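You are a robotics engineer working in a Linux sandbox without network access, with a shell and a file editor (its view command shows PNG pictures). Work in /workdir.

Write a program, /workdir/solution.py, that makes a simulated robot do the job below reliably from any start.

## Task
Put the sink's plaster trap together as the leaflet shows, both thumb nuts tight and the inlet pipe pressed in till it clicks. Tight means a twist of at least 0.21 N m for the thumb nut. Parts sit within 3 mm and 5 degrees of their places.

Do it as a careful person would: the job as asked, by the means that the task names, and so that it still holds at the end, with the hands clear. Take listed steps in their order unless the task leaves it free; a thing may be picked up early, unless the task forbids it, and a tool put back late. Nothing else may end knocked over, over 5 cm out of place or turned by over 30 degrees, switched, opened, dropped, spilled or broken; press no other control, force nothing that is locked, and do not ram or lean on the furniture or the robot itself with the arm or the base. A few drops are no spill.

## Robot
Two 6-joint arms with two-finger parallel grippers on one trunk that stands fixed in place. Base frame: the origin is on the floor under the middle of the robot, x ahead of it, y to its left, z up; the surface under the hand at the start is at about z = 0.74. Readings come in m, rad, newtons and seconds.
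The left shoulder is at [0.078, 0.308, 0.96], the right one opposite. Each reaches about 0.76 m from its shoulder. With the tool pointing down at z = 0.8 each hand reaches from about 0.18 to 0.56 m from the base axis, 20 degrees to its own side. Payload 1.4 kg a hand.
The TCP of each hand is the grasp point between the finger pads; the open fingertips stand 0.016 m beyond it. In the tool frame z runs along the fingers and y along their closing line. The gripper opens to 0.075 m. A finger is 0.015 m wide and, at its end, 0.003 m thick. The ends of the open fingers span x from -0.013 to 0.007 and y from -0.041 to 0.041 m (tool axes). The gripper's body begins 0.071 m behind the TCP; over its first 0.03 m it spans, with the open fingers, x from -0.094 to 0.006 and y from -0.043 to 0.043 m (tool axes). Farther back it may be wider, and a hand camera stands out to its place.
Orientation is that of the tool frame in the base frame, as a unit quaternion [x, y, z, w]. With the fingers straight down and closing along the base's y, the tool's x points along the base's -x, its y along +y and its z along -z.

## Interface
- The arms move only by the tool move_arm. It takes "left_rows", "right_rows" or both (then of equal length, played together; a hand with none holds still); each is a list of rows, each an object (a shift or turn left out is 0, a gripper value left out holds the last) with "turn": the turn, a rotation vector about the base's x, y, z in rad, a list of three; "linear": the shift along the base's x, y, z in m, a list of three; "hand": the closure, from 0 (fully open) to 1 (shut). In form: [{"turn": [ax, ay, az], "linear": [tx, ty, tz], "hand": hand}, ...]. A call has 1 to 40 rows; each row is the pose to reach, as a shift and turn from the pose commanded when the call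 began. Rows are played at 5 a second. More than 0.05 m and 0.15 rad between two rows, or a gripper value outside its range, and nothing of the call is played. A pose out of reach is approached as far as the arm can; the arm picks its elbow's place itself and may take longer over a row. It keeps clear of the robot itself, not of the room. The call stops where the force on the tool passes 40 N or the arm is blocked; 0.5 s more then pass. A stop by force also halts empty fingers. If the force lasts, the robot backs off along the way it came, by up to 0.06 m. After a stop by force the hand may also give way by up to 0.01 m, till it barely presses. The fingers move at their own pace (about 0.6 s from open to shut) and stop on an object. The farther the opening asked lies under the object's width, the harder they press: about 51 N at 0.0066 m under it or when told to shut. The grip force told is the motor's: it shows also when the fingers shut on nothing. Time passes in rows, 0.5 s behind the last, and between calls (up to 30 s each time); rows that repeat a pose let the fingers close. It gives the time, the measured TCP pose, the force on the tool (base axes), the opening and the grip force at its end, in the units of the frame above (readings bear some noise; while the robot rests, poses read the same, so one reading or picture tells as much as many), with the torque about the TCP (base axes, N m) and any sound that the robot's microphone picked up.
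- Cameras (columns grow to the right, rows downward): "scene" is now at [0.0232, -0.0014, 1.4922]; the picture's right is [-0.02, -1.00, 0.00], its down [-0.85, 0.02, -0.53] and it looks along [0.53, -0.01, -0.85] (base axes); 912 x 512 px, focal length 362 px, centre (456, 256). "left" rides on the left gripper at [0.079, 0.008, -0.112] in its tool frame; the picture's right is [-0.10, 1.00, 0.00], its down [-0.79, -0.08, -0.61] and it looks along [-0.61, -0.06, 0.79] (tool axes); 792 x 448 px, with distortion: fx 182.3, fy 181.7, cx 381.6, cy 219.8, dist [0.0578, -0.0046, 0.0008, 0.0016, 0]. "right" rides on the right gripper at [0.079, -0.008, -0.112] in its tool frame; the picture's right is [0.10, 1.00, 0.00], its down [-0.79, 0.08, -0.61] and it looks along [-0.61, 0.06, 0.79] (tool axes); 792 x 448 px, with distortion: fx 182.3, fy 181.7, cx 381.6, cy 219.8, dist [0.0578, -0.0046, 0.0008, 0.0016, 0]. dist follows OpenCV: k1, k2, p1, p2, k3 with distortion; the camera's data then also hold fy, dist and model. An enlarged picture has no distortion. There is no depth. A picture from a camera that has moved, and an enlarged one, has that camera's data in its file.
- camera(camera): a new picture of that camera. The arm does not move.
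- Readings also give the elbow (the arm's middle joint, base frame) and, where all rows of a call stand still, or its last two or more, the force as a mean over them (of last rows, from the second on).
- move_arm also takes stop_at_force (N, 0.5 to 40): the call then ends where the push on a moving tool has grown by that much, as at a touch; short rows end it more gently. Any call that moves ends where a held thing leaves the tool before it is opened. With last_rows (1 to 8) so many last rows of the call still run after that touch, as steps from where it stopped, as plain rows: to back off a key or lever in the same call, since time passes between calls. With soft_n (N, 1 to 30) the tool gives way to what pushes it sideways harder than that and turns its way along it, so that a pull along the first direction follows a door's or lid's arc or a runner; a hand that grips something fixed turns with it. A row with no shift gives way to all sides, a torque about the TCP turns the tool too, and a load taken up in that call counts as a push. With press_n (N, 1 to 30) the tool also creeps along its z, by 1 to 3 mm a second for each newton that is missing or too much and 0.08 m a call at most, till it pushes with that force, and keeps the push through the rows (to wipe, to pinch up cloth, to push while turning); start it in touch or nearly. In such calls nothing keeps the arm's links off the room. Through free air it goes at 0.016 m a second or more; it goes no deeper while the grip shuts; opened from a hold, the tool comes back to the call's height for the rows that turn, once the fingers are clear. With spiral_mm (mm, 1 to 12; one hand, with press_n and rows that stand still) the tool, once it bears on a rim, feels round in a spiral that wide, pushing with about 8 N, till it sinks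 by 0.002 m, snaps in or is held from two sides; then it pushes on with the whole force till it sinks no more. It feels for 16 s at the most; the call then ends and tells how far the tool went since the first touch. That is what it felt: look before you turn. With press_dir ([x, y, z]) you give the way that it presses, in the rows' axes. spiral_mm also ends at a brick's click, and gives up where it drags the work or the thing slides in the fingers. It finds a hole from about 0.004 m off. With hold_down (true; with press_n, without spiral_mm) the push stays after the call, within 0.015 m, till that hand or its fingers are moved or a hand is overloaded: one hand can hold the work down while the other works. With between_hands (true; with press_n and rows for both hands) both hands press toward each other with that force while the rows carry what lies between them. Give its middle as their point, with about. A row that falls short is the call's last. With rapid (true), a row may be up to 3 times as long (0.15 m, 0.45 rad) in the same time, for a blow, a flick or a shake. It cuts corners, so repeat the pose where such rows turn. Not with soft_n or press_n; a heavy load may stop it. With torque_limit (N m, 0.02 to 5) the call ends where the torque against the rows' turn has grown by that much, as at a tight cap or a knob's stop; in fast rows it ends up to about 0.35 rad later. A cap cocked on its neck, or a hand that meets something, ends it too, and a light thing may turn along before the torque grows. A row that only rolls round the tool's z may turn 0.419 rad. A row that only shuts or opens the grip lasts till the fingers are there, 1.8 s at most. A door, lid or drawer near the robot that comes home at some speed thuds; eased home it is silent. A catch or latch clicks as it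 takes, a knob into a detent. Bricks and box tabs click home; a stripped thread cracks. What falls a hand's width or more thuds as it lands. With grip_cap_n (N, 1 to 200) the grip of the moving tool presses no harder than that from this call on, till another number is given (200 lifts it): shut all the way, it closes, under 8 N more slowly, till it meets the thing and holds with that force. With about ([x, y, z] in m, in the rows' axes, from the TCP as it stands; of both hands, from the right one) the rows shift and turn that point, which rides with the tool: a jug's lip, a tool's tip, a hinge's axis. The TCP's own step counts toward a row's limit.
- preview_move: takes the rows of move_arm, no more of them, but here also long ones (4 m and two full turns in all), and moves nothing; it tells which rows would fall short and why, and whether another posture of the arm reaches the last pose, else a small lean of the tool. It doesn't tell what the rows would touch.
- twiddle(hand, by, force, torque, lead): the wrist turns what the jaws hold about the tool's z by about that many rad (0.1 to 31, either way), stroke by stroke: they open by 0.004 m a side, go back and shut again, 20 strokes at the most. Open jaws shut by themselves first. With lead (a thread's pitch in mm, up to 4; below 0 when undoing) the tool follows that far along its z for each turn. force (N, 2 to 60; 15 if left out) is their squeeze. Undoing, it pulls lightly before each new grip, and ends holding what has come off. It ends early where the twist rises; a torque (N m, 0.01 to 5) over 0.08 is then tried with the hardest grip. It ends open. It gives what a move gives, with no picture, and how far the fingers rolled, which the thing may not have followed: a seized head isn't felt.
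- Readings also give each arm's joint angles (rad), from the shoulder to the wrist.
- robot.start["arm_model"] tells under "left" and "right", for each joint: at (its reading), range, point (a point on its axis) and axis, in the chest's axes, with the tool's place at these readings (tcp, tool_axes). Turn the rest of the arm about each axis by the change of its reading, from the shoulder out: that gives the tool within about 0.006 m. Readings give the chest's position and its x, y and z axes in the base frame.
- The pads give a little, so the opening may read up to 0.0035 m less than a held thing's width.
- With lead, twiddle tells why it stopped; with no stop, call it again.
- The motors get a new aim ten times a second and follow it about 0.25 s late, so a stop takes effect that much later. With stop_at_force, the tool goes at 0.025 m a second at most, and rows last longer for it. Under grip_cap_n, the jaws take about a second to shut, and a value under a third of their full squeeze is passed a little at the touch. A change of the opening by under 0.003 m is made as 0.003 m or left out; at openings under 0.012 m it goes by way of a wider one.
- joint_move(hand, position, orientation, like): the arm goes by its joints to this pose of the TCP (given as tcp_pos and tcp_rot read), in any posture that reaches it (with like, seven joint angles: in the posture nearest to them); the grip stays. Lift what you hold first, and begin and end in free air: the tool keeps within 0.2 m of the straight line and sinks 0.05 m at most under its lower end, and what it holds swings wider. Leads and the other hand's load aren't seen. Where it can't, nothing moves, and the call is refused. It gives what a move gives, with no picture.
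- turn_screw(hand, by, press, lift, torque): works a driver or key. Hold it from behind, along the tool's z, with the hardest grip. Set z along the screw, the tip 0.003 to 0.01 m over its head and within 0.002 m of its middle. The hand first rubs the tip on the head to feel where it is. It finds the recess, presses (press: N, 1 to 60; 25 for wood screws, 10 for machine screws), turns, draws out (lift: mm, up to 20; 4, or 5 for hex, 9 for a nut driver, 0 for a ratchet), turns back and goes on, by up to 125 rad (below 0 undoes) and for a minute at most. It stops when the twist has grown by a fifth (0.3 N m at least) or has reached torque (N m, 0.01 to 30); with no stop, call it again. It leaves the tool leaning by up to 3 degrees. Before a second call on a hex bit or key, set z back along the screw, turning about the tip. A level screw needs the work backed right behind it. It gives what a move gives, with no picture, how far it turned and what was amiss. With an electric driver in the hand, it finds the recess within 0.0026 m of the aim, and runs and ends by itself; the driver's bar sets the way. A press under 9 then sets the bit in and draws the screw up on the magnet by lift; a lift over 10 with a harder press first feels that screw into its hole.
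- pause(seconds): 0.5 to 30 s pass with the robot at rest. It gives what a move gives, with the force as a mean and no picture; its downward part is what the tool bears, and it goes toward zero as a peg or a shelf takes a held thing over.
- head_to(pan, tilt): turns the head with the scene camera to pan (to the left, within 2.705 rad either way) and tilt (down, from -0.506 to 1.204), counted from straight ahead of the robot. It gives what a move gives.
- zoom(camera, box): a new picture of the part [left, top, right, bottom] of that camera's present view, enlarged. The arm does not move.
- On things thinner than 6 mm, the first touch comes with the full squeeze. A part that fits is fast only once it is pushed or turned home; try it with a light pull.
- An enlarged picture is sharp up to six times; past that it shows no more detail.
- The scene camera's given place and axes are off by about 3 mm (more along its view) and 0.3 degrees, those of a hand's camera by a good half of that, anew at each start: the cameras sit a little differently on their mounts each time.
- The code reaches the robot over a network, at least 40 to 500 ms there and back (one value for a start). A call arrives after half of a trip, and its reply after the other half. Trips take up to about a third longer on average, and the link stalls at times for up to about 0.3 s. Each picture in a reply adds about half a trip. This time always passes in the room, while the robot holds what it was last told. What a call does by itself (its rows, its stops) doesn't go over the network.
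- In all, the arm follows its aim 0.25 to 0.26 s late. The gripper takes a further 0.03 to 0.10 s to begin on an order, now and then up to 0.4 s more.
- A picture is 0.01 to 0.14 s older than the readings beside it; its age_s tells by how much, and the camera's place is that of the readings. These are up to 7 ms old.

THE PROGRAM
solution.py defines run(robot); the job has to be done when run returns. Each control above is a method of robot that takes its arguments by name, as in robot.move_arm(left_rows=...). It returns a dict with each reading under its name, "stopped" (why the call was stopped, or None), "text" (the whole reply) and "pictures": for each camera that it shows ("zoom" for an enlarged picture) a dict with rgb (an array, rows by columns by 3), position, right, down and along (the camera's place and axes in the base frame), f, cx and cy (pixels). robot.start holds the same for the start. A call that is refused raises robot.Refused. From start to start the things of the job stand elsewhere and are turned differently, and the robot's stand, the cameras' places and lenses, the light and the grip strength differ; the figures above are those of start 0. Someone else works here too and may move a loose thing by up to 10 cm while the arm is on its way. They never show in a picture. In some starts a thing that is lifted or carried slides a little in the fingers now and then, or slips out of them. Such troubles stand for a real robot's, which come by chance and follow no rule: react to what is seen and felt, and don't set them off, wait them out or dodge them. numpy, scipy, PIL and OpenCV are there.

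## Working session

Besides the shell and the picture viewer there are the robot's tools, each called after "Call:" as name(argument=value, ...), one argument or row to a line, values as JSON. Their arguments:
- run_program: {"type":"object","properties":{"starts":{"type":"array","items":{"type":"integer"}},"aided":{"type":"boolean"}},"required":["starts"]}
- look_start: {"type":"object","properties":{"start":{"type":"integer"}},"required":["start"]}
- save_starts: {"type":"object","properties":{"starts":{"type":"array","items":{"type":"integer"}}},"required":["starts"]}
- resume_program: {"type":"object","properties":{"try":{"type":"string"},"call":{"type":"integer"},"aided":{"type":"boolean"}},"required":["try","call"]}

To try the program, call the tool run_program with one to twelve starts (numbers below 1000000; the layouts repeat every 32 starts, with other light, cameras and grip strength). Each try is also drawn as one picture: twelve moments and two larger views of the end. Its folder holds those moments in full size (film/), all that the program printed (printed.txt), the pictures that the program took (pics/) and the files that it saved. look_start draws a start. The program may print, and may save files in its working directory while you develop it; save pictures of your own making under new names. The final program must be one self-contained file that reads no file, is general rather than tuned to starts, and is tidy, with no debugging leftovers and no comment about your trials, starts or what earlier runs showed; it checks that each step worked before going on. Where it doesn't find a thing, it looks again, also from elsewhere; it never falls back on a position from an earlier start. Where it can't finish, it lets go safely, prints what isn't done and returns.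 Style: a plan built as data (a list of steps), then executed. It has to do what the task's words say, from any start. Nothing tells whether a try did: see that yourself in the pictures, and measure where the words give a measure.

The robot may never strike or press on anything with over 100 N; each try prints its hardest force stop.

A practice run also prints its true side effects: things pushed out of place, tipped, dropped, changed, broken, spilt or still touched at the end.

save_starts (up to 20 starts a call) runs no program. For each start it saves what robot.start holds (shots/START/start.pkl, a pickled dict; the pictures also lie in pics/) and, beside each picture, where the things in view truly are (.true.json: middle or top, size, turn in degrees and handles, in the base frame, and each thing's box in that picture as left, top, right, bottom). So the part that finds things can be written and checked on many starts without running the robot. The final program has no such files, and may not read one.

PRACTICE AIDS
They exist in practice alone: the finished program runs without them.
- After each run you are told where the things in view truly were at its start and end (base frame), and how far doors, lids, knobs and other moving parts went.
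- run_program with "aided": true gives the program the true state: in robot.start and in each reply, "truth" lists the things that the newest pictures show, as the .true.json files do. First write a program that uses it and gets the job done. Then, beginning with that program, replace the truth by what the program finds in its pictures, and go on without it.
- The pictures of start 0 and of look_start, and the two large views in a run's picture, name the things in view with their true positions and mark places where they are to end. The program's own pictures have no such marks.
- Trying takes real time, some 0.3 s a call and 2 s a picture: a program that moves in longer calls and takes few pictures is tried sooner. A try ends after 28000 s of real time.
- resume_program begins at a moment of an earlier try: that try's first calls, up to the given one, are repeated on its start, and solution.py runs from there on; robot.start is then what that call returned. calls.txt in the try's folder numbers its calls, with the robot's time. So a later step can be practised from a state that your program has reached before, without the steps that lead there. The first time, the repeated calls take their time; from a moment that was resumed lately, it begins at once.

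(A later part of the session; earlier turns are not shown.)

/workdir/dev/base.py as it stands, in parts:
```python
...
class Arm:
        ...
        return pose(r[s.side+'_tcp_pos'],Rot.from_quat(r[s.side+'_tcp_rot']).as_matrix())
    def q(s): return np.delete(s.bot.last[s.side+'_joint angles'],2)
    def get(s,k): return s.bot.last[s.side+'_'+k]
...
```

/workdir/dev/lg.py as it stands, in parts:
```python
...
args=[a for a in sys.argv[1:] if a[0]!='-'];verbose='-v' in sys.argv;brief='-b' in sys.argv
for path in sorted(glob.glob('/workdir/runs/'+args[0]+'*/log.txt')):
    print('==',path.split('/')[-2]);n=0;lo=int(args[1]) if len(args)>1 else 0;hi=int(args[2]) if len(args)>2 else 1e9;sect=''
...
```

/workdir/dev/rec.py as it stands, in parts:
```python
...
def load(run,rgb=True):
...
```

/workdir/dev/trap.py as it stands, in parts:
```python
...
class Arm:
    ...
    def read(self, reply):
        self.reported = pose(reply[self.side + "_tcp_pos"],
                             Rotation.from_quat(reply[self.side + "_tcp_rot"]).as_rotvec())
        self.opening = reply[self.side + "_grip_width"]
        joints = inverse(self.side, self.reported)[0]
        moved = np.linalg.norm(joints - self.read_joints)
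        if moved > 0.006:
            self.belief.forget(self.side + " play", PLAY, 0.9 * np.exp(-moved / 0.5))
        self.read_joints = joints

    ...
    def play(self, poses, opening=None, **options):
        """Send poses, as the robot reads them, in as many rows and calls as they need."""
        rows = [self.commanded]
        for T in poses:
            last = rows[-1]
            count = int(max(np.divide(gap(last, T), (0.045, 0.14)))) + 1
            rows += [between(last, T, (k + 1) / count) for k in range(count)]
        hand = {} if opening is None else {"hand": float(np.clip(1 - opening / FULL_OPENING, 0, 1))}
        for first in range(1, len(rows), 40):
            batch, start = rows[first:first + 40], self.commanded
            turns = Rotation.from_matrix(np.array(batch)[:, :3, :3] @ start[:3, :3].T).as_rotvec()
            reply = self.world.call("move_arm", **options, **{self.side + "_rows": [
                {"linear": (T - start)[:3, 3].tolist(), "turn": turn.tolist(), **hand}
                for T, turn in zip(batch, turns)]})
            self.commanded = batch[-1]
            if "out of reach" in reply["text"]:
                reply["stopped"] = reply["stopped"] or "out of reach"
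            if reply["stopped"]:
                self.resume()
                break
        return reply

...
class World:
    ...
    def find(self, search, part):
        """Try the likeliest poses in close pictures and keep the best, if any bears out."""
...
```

```bash
cd /workdir/dev; python3 - <<'EOF'
from trap import *
import rec
np.set_printoptions(precision=2,suppress=True,linewidth=170)
for run,ns in(('030_start2',(31,32,33)),('030_start6',(275,297))):
  L=rec.load('/workdir/runs/'+run)
  for n in ns:
    name,kw,r=L[n]
    if name=='move_arm':
        side='left' if 'left_rows' in kw else 'right'
        print(run,n,len(kw[side+'_rows']),r['stopped'],'|',r['text'][:r['text'].find('t: ')][:500] ,r[side+'_tcp_pos'],r[side+'_joint angles'])
EOF
python3 lg.py 030_start2 28 35 -v | cut -c1-200;  python3 lg.py 030_start11 43 93 -v | grep -v "scene" | cut -c1-170
```

```text
030_start2 31 33 None |  [0.1896, -0.4645, 1.0459] [-0.892, -0.208, 0.0, 1.73, 1.431, 1.59, 0.017]
030_start2 32 40 None |  [0.2577, -0.0375, 0.8332] [0.986, 0.063, 0.0, 2.494, -0.045, 1.737, 0.185]
030_start2 33 1 None |  [0.2575, -0.0375, 0.8327] [0.986, 0.063, 0.0, 2.499, -0.054, 1.737, 0.188]
030_start6 275 3 None |  [0.2525, -0.0581, 0.9135] [1.166, 0.037, 0.0, 2.615, -0.728, 1.833, 0.171]
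== 030_start2
 . #28 right tank: sup 0.56 shown 0.99 d [3.3 -2.6 1.8] r 1.3
 go #29 r at [389.3 -65.8 909.5] err [1.8 -0.1 -2.6] F [4.3 2.2 1. ] w 39.9
 . #30 right tank: sup 0.50 shown 1.00 d [-3.3 -0.5 0.9] r 0.4
offsets [-0.4 -0.2 0.5 -0.2 -1.2 -1.4] base [-8.5 -1.7 -0.3 -0. -0. 0.1]
go #31 r at [181.8 -464.1 1044.2] err [0.1 0.7 4.9] F [1.3 0.4 0.3] w 39.9
HOP right pipe take(248.7 -47.0 766.8 y40.9 t43.0) q[56. 18. 154. -36. 100. 11.] spare 342 -> spot (260.0 140.0 740.0 y-45.0 t0.0) q[47. 57. 78. 42. 50. 93.] spare 79
 TAKE
 TROUBLE go the right arm was held up on its way
Trying again: the right arm was held up on its way.
WITHDRAW
 grip #33 r at [247.3 -40.7 831.1] err [-0.2 -0. -0.5] F [-1. 0.2 0.2] w 73.9
 slide #34 r at [246.6 -43.6 877.6] err [-0.9 -2.9 -4. ] F [0.7 -0.1 -1.9] w 73.9
 go #35 r at [181. -465.8 1039.6] err [-1.1 -0.7 0.3] F [-0.6 1.7 -1.7] w 73.9
CHECKPOINT 35
STOCK
== 030_start11
go #43 r at [197.2 -458.7 1041.1] err [0.4 0.2 2.2] F [1.9 -0.4 1.6] w 37.6
CHECKPOINT 43
STOCK
known tank(380.9 -94.8 740.0 y-175.9 t0.0) lid(724.6 158.7 740.0 y-179.0 t0.1) blue weir(696.1 0.8 746.0 y0.0 t0.0) yellow weir(656.5 0.8 746.0 y-0.1 t0.0) green weir(735
HOP left yellow weir skew 27 take(653.0 47.8 808.7 y-63.0 t57.0) q[16. 69. 48. 15. 51. -31.] spare 23 -> seat (367.9 -95.7 789.0 y-175.9 t0.0) q[38. 26. 118. -11. 51. -31
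 TAKE
 go #46 l at [657.6 46.4 864.3] err [4.6 -1.4 10.5] F [5.8 -0.8 1. ] w 45.0
 . #47 left yellow weir: sup 0.53 shown 0.84 d [9.9 -3. 4.7] r 0.9
 slide #48 l at [656.4 48.6 837.7] err [2.5 -0.3 8.6] F [2.4 0.4 1.4] w 45.0
 . #49 left yellow weir: sup 0.50 shown 0.84 d [5.5 -0.8 0.3] r 0.4
 slide #50 l at [656.8 48.3 818.5] err [2.7 -0.5 9.9] F [1.1 0. 0.7] w 45.0
 TROUBLE take the fingers do not get round the yellow weir
Trying again: the fingers do not get round the yellow weir.
WITHDRAW
 grip #51 l at [654.8 48.7 814. ] err [0.4 -0.8 5.3] F [-7.2 2.6 1.2] w 57.0
 slide #52 l at [655.2 49.8 841.7] err [0.1 -0.6 -2.1] F [6.7 -2.1 -1. ] w 57.0
 go #53 l at [159. 473.1 1029.1] err [-4.7 -3.9 -9.6] F [0.5 -1.6 -3.7] w 57.0
CHECKPOINT 53
STOCK
known tank(380.9 -94.8 740.0 y-175.9 t0.1) lid(724.9 158.8 740.0 y-179.0 t0.1) blue weir(696.3 0.8 746.0 y-0.0 t0.0) yellow weir(656.8 0.8 745.9 y-0.2 t0.1) green weir(73
HOP left yellow weir skew 36 take(652.4 47.1 808.6 y-54.0 t57.0) q[18. 70. 47. 10. 59. -23.] spare 22 -> seat (367.9 -95.7 789.0 y-175.9 t0.1) q[39. 29. 113. -9. 50. -32.
 TAKE
 go #55 l at [651.3 47.1 858.8] err [-1.1 -0. 5.2] F [-10.1 2.7 0.5] w 45.0
 . #56 left yellow weir: sup 0.54 shown 0.82 d [0.9 -1. -0.2] r 0.1
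 slide #57 l at [652.5 46.4 830.4] err [0. -0.7 1.9] F [0.3 -0.4 1.3] w 45.0
 . #58 left yellow weir: sup 0.54 shown 0.81 d [-0.8 0.4 -0. ] r 0.5
 slide #59 l at [653.4 45.7 811.2] err [1. -1.4 2.6] F [1.5 0.2 1.9] w 45.0
 grip #60 l at [655.2 46.2 809.4] err [2.9 -0.9 0.9] F [-2.2 2.7 1. ] w 10.6
 LIFT
 slide #61 l at [650.4 44.5 888.8] err [-1.8 -2.5 -19.7] F [10.6 -2.7 0.3] w 4.0
 . #62 left yellow weir: sup 0.78 shown 0.83 d [-3.5 -6.8 -1.5] r 0.7
 ENTER
 go #63 l at [364.7 -48. 910.4] err [-0.7 -0.5 -2.6] F [-0.2 -0.4 1.2] w 4.0 in tank (13.9 -0.1 105.9 y-0.2 t0.4)
 . #64 left yellow weir: sup 0.66 shown 0.62 d [0.5 -1.2 1.7] r 1.2
 . #64 left tank: sup 0.55 shown 0.86 d [-0. -2.4 1.1] r 0.6
 slide #65 l at [364.3 -30.9 888.7] err [0.3 0. -2. ] F [0.2 -0.4 2.1] w 4.0 in tank (13.3 0.2 89.0 y-0.1 t0.5)
 . #66 left yellow weir: sup 0.61 shown 0.61 d [-0.1 2.7 6.2] r 9.5
 . #66 left tank: sup 0.52 shown 0.84 d [0.9 -0.2 -0.5] r 0.2
 shake #68 l at [370.4 -44.5 878.2] err [4.3 -1.3 9.9] F [-2.6 1.9 4.8] w 4.0 in tank (7.6 2.8 80.5 y0.3 t1.1)
 slide #69 l at [366.5 -42.3 889.8] err [0.4 0.9 -3.5] F [-0.9 -0.6 -2.3] w 4.0 in tank (12.6 -0.7 91.3 y0.2 t0.5)
 slide #70 l at [367.4 -42.8 889.1] err [1.6 0.1 -0.4] F [0.9 0.5 2.1] w 4.0 in tank (11.3 -0.2 90.4 y0.2 t0.1)
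 . #71 left yellow weir: sup 0.63 shown 0.60 d [1.2 0.6 -2.6] r 1.0
 . #71 left tank: sup 0.55 shown 0.88 d [-1.2 -1.2 0.7] r 0.4
 shake #73 l at [365.4 -43.1 872.9] err [0.8 0.4 1.6] F [-0.4 0.4 0.2] w 4.0 in tank (12.2 0.1 71.6 y0.1 t0.1)
 LOWER
 slide #74 l at [365.9 -43.2 847.3] err [1.3 0.3 -1. ] F [0. -0.3 1.5] w 4.0 in tank (12.0 -0.1 45.8 y-0.0 t0.3)
 RELEASE
 grip #75 l at [365.8 -43. 846.8] err [1.2 0.5 -1.5] F [-0.1 -0.6 1.6] w 14.0
 slide #76 l at [365.9 -44. 874.5] err [1.3 -0.3 -3.8] F [0.1 -0.4 -2. ] w 14.0
 . #77 left tank: sup 0.54 shown 0.95 d [0.3 -1.6 0.7] r 0.3
 . #77 left yellow weir: sup 0.65 shown 0.31 d [-0.8 1.2 2.1] r 3.9
go #78 l at [158.5 473.1 1038.8] err [1.1 1.3 -0.1] F [0.4 -1.4 -1.7] w 14.0
SEATED
off yellow weir [1.4 -0.9 1.5] True
DONE slide the yellow weir into its slots #79 20:51:17 cpu 24
CHECKPOINT 79
STOCK
known tank(380.7 -94.7 740.0 y-175.9 t0.1) lid(724.3 158.6 740.0 y-179.0 t0.1) blue weir(696.0 0.8 746.2 y-0.1 t0.1) yellow weir(366.2 -96.7 743.1 y-175.6 t1.6) green wei
HOP left blue weir skew 39 take(690.8 47.1 817.1 y-51.2 t69.1) q[16. 78. 39. -3. 56. -15.] spare 13 -> seat (408.7 -92.6 789.0 y-175.9 t0.1) q[32. 35. 111. -23. 39. -28.]
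 TAKE
 go #81 l at [693.5 47.3 867.3] err [2.7 0.2 5.1] F [-1.6 0.4 0.5] w 44.8
 . #82 left blue weir: sup 0.29 shown 0.86 d [9. 2.9 11.9] r 0.7
 . #82 left blue weir: sup 0.30 shown 0.85 d [14.7 -8.7 11.7] r 4.7
 . #82 left blue weir: sup 0.46 shown 0.78 d [7.4 -17.6 6.1] r 23.4
 TROUBLE slide the left arm does not reach the place
Trying again: the left arm does not reach the place.
WITHDRAW
 grip #83 l at [691.8 46.2 861.9] err [2.7 -0.6 5.8] F [-2.2 1.1 1. ] w 56.8
 slide #84 l at [689.3 46.2 902.2] err [-0.1 -0.6 -5.3] F [4.6 -1.5 -0.9] w 56.8
 go #85 l at [154.5 473.3 1040.8] err [-0.1 0.6 1.2] F [2.9 2.8 2.5] w 56.8
CHECKPOINT 85
STOCK
known tank(380.7 -94.8 740.0 y-175.8 t0.2) lid(724.3 158.6 740.0 y-179.0 t0.1) blue weir(702.1 1.7 746.7 y-3.7 t1.2) yellow weir(366.2 -96.8 743.2 y-175.6 t1.5) green wei
HOP left blue weir skew 51 take(699.0 45.7 818.6 y-44.3 t68.0) q[18. 77. 41. -5. 65. -12.] spare 15 -> seat (408.7 -92.6 789.0 y-175.8 t0.2) q[32. 35. 111. -23. 39. -28.]
 TAKE
 go #87 l at [700.7 47.8 865.1] err [1.7 2.1 1.5] F [0.1 -0.1 1.5] w 44.8
 . #88 left blue weir: sup 0.27 shown 0.86 d [4.5 -5.8 12.2] r 1.2
 . #88 left blue weir: sup 0.29 shown 0.76 d [7.5 -8.7 -4.7] r 1.9
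 . #88 left blue weir: sup 0.25 shown 0.79 d [28.5 -8.9 6.3] r 32.9
 slide #89 l at [701.4 45.4 840.7] err [0.7 0.4 0.4] F [-3. 1. 1.7] w 44.8
 . #90 left blue weir: sup 0.12 shown 0.79 d [2.6 -1.1 3.1] r 0.4
 . #90 left blue weir: sup 0.13 shown 0.79 d [2.4 -0.6 3.4] r 0.9
 . #90 left blue weir: sup 0.29 shown 0.79 d [-4.1 26. 2.1] r 6.3
 TROUBLE take the blue weir is not where it was
Trying again: the blue weir is not where it was.
WITHDRAW
 grip #91 l at [702.4 43.9 844.7] err [1.5 -0.8 3.2] F [-1.5 0.2 1.4] w 56.8
 slide #92 l at [700.3 44.2 884.3] err [-0.8 0.2 -9.3] F [3.8 -0.9 -0.9] w 56.8
 go #93 l at [157. 472.4 1039. ] err [2.5 0. -1.1] F [2.6 1.2 0.6] w 56.8
CHECKPOINT 93
STOCK
```

```bash
cd /workdir/dev; python3 - <<'EOF'
from trap import *
import rec
for run,ns in(('030_start2',(32,)),('030_start6',(275,297))):
  L=rec.load('/workdir/runs/'+run)
  for n in ns:
    name,kw,r=L[n];print(run,n,name,[l for l in r['text'].split('\n') if not l.startswith(('left_','right_','t:','chest','head'))])
EOF
cat mont.py; python3 mont.py /tmp/m.jpg 3 ../runs/030_start11/ov/o00{47,49,66,82,88,90}.jpg
```

```text
030_start2 32 move_arm ["right hand out of reach, approached as far as the arm can: row 40 (row 40: the arm would meet the robot's body; short by 0.006 m and 0.017 rad)", "right joints allow a turn about the tool's z of: [1.92, -1.047]"]
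030_start6 275 move_arm ["left hand out of reach, approached as far as the arm can: row 1 (row 1: the arm would meet the robot's body; short by 0.017 m and 0.035 rad)", "left joints allow a turn about the tool's z of: [2.094, -1.92]"]
030_start6 297 zoom ['2.07 times; it has an f, cx and cy of its own']
import sys
from PIL import Image,ImageDraw
def mont(files,out='/tmp/m.png',cols=2,w=None):
    ims=[Image.open(f).convert('RGB') for f in files]
    w=w or 900;h=int(w*512/912)
    W=Image.new('RGB',(cols*w,h*((len(ims)+cols-1)//cols)))
    for i,(im,f) in enumerate(zip(ims,files)):
        im=im.resize((w,h),Image.LANCZOS);ImageDraw.Draw(im).text((3,3),f.split('/')[-1],fill=(255,0,255))
        W.paste(im,((i%cols)*w,(i//cols)*h))
    W.save(out)
if __name__=='__main__':
    mont(sys.argv[4:],sys.argv[1],int(sys.argv[2]),int(sys.argv[3]))Traceback (most recent call last):
  File "/workdir/dev/mont.py", line 12, in <module>
    mont(sys.argv[4:],sys.argv[1],int(sys.argv[2]),int(sys.argv[3]))
                                                   ~~~^^^^^^^^^^^^^
ValueError: invalid literal for int() with base 10: '../runs/030_start11/ov/o0047.jpg'
```

```bash
cd /workdir/dev; python3 mont.py /tmp/m.jpg 2 640 ../runs/030_start11/ov/o00{47,66,82,90}.jpg ../runs/030_start6/ov/o00{77,79}.jpg;  python3 lg.py 030_start6 58 103 -v | cut -c1-150 | grep -v "scene [^y]"
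```

```text
== 030_start6
go #58 r at [180.6 -463.3 1039.8] err [-2.5 2.1 -0. ] F [-0.5 2.8 -1.9] w 37.8
CHECKPOINT 58
STOCK
 . #59 scene yellow weir: sup 0.76 shown 0.83 d [0.7 0. -0.1] r 0.6
known tank(334.1 -60.3 740.0 y-137.3 t0.0) lid(510.7 120.8 740.0 y172.7 t0.1) blue weir(692.4 -0.0 746.0 y0.3 t0.0) yellow weir(652.6 -0.1 746.0 y0.3 
HOP left yellow weir skew 21 take(649.5 47.4 804.8 y-68.6 t63.0) q[13. 70. 52. 9. 42. -34.] spare 29 -> seat (324.5 -69.1 789.1 y-137.3 t0.0) q[57. 15
 TAKE
 go #60 l at [651.8 47.5 851.4] err [2.3 0.1 1.6] F [-7.5 2.2 0.9] w 44.9
 . #61 left yellow weir: sup 0.59 shown 0.81 d [0.7 -1.4 -4.6] r 1.0
 slide #62 l at [650. 46.9 823.8] err [0.4 -0.3 -0.3] F [-1.8 1.3 0.6] w 44.9
 . #63 left yellow weir: sup 0.70 shown 0.77 d [0.1 0.2 0.4] r 0.1
 slide #64 l at [649.4 46.8 805.4] err [-0.3 -0.5 1. ] F [-0.8 0.4 1.8] w 44.9
 grip #65 l at [648.9 46.6 802.8] err [-0.8 -0.6 -1.4] F [2.5 2.2 -0.1] w 9.4
 LIFT
 slide #66 l at [649.2 43.6 905. ] err [-0.6 -3.4 1.3] F [-2.2 -0.1 -1.1] w 3.9
 . #67 left yellow weir: sup 0.69 shown 0.74 d [-1.9 -3. 1.3] r 0.5
 ENTER
 go #68 l at [289.1 -30.1 900.5] err [-2.3 2.6 -5.3] F [-0.1 1.2 1.7] w 3.9 in tank (13.0 -4.2 102.8 y-0.1 t0.9)
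 . #69 left yellow weir: sup 0.73 shown 0.61 d [-2. 2.1 1.1] r 0.6
 . #69 left tank: sup 0.50 shown 0.84 d [-0.3 -2.7 4.8] r 0.9
 slide #70 l at [290.8 -31.3 887. ] err [-1.2 1.9 -3. ] F [0.2 1. 3.4] w 3.9 in tank (12.6 -2.6 87.9 y0.1 t0.6)
 . #71 left yellow weir: sup 0.75 shown 0.63 d [-1.8 2. 0.2] r 1.4
 . #71 left tank: sup 0.50 shown 0.84 d [0.2 0. 0.3] r 0.2
 . #71 left tank: sup 0.50 shown 0.84 d [0.2 0. 0.3] r 0.2
 . #72 scene yellow weir: sup 0.78 shown 0.45 d [-2.1 3. 0.7] r 0.9
 shake #73 l at [294.3 -36. 869.9] err [0.4 -0.8 1.6] F [0.8 -0.8 2.4] w 3.9 in tank (13.3 1.1 72.1 y0.1 t0.2)
 LOWER
 slide #74 l at [293. -35. 843.7] err [-0.9 0.2 -1.4] F [-0.2 -1.1 1.2] w 3.9 in tank (13.6 -0.8 45.6 y0.0 t0.3)
 RELEASE
 grip #75 l at [292.8 -35. 843.8] err [-1.1 0.1 -1.4] F [0. -0.2 0.5] w 14.0
 slide #76 l at [293.2 -35.6 874.2] err [-0.7 -0.3 -1.2] F [0.5 0.2 -2.4] w 14.0
 . #77 left tank: sup 0.50 shown 0.90 d [-0.2 -0.9 1.5] r 0.2
 . #77 left tank: sup 0.50 shown 0.90 d [-0.2 -0.9 1.5] r 0.2
 . #77 left yellow weir: sup 0.84 shown 0.22 d [0.4 0.7 2.5] r 10.3
go #78 l at [188.5 458.2 1040.8] err [0.3 0.2 1. ] F [0.5 -0.3 -2.9] w 14.0
SEATED
 . #79 scene yellow weir: sup 0.76 shown 0.35 d [-2. -1.9 -3.2] r 8.3
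off yellow weir [1.6 -3.7 5.5] False
CHECKPOINT 79
STOCK
known tank(333.4 -60.1 740.4 y-137.3 t0.1) lid(510.5 120.8 740.0 y172.7 t0.1) blue weir(692.3 -0.1 745.9 y0.2 t0.1) yellow weir(322.7 -73.4 740.9 y-13
HOP right yellow weir take(325.7 -70.0 805.4 y130.7 t7.6) q[44. 32. 102. 48. 83. -87.] spare 149 -> seat (323.8 -68.9 744.4 y42.7 t0.1) q[43. 28. 107.
 TAKE
 go #82 r at [326.3 -68.7 848.7] err [0.6 1.3 -1.6] F [0.5 -0.7 1.4] w 25.0
 . #83 right yellow weir: sup 0.47 shown 0.49 d [-3.9 2.4 4.3] r 5.0
 . #83 right yellow weir: sup 0.55 shown 0.65 d [8.5 -13.1 4. ] r 4.7
 slide #84 r at [334.9 -82.5 825.3] err [-0.5 -0.7 -0.4] F [-0.7 0.6 1.8] w 25.0
 . #85 right yellow weir: sup 0.55 shown 0.34 d [-1.7 1.4 1.9] r 4.5
 slide #86 r at [335.4 -82.9 805.9] err [0.1 -0.9 -0.1] F [-0.1 1.7 0.9] w 25.0
 grip #87 r at [336.9 -81.8 804.6] err [1.6 0.4 -1.5] F [-3.4 -0.6 3.2] w 4.7
 LIFT
 slide #88 r at [337.9 -83.2 907.3] err [2.4 -0.5 -4.1] F [-0.9 -0.5 -2.4] w 4.3 in tank (18.2 3.0 102.5 y178.6 t6.1)
 . #89 right yellow weir: sup 0.25 shown 0.58 d [1. 0.8 5.3] r 5.4
 . #89 right yellow weir: sup 0.70 shown 0.47 d [-9.5 13.1 8.7] r 4.5
 ENTER
 go #90 r at [345.7 -94.5 902.9] err [-0.3 -0.1 -3.9] F [3.7 5.1 -0.4] w 4.3 in tank (14.0 -0.3 105.3 y179.9 t0.8)
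 . #91 right yellow weir: sup 0.68 shown 0.48 d [-0.7 0.3 -1.3] r 0.2
 . #91 right tank: sup 0.10 shown 0.89 d [-1.4 3.9 0.5] r 0.7
 . #91 right tank: sup 0.53 shown 0.83 d [-8.1 11.4 0.2] r 2.2
 slide #92 r at [336.5 -85.6 888.8] err [-0.6 -1.2 -0.5] F [1.3 -0.8 1.4] w 4.3 in tank (14.6 0.2 90.7 y-179.8 t0.5)
 . #93 right yellow weir: sup 0.65 shown 0.51 d [0.3 0.1 -0.1] r 0.3
 . #93 right tank: sup 0.52 shown 0.84 d [-2. 2.6 -0.5] r 0.3
 . #94 scene yellow weir: sup 0.71 shown 0.27 d [0.4 2.3 -3.8] r 1.6
 shake #95 r at [338.8 -83.3 872.9] err [1.1 -0.4 1.6] F [-0.9 -0.1 -0.7] w 4.3 in tank (12.3 0.3 71.7 y180.0 t0.4)
 LOWER
 slide #96 r at [338.6 -82.5 804.8] err [1.2 0.4 1.5] F [-0.4 0.5 3.9] w 4.3 in tank (11.9 -0.4 3.6 y179.9 t0.4)
 RELEASE
 grip #97 r at [338. -83. 803.8] err [0.6 -0.1 0.5] F [0.2 0.4 1.8] w 14.0
 slide #98 r at [338.4 -83.5 877.3] err [1.2 -0.8 -1. ] F [-1.6 -0.4 -1.4] w 14.0
 . #99 right tank: sup 0.51 shown 0.82 d [0.1 -0.5 0.3] r 0.1
 . #99 right yellow weir: sup 0.82 shown 0.30 d [0.2 1.4 -32.5] r 8.4
go #101 r at [181.1 -469.2 1039.8] err [0.9 -0.7 0.9] F [2.1 -0.6 1.2] w 14.0
SEATED
 . #102 scene yellow weir: sup 0.38 shown 0.34 d [1. 0.7 1.6] r 3.1
 . #102 scene yellow weir: sup 0.78 shown 0.43 d [1.4 2.9 -1.1] r 4.7
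off yellow weir [3.3 -9.3 1.1] False
CHECKPOINT 102
STOCK
known tank(334.0 -59.3 740.9 y-137.8 t0.2) lid(510.5 120.8 740.0 y172.7 t0.1) blue weir(692.3 -0.1 745.9 y0.2 t0.1) yellow weir(322.3 -70.2 735.7 y42.
HOP right yellow weir take(323.6 -72.2 800.3 y132.3 t9.1) q[43. 29. 109. 40. 80. -90.] spare 170 -> seat (324.4 -68.0 744.9 y42.2 t0.2) q[43. 29. 107.
 TAKE
```

View /tmp/m.jpg

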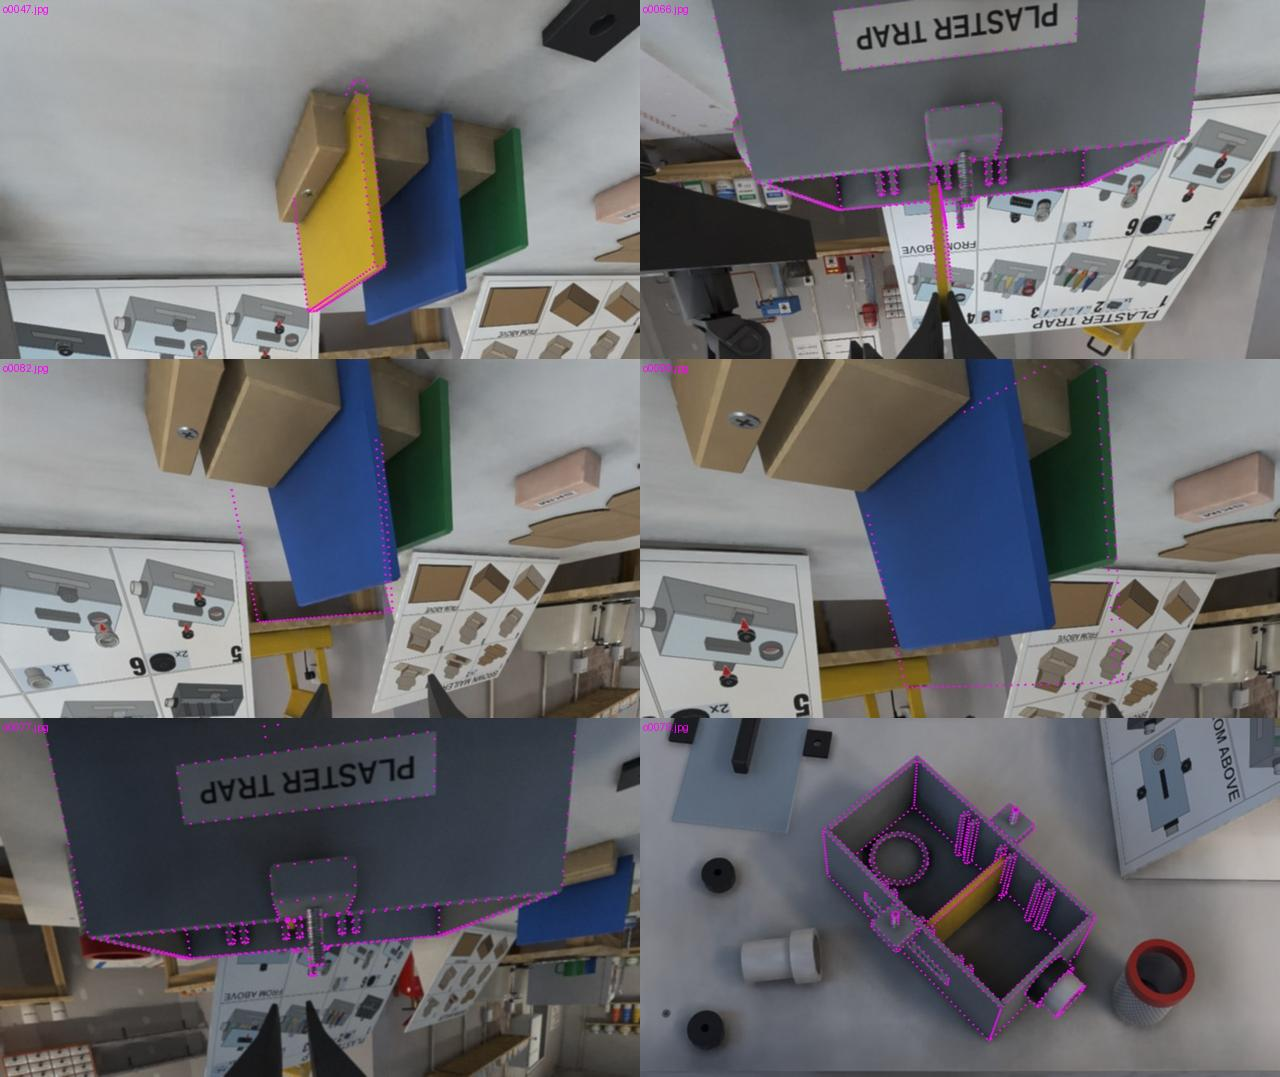

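```bash
cd /workdir; ls; ls dev src runs 2>/dev/null | head -120; wc -l src/*.py dev/src/*.py 2>/dev/null
```

```text
dev
pics
runs
shots
solution.py
src
start0
dev:
__pycache__
b2.py
base.py
build.py
bundle.py
err.py
fake.py
head.py
hooks.py
lg.py
mod0.py
mont.py
rec.py
replay.py
stiff.py
sub.py
tfind.py
tplan.py
trap.py
tstock.py
vis0.py
why.py

runs:
001_start0
003_start0
004_start0
005_start12
005_start6
005_start9
006_start9
007_start12
008_start9
009_start1
009_start11
009_start13
009_start2
009_start3
009_start5
009_start7
009_start8
010_start2
011_start2
012_start2
012_start9
013_start2
014_start1
015_start1
016_start1
017_start1
018_start1
019_start1
020_start1
021_start1
022_start1
023_start1
024_start1
025_start1
026_start1
027_start1
028_start1
029_start1
030_start11
030_start2
030_start6

src:
a_geometry.py
b_shapes.py
c_vision.py
d_belief.py
e_arm.py
f_world.py
g_plan.py
h_job.py
  154 src/a_geometry.py
  272 src/b_shapes.py
  215 src/c_vision.py
   94 src/d_belief.py
  184 src/e_arm.py
  276 src/f_world.py
  410 src/g_plan.py
  341 src/h_job.py
 1946 total
```

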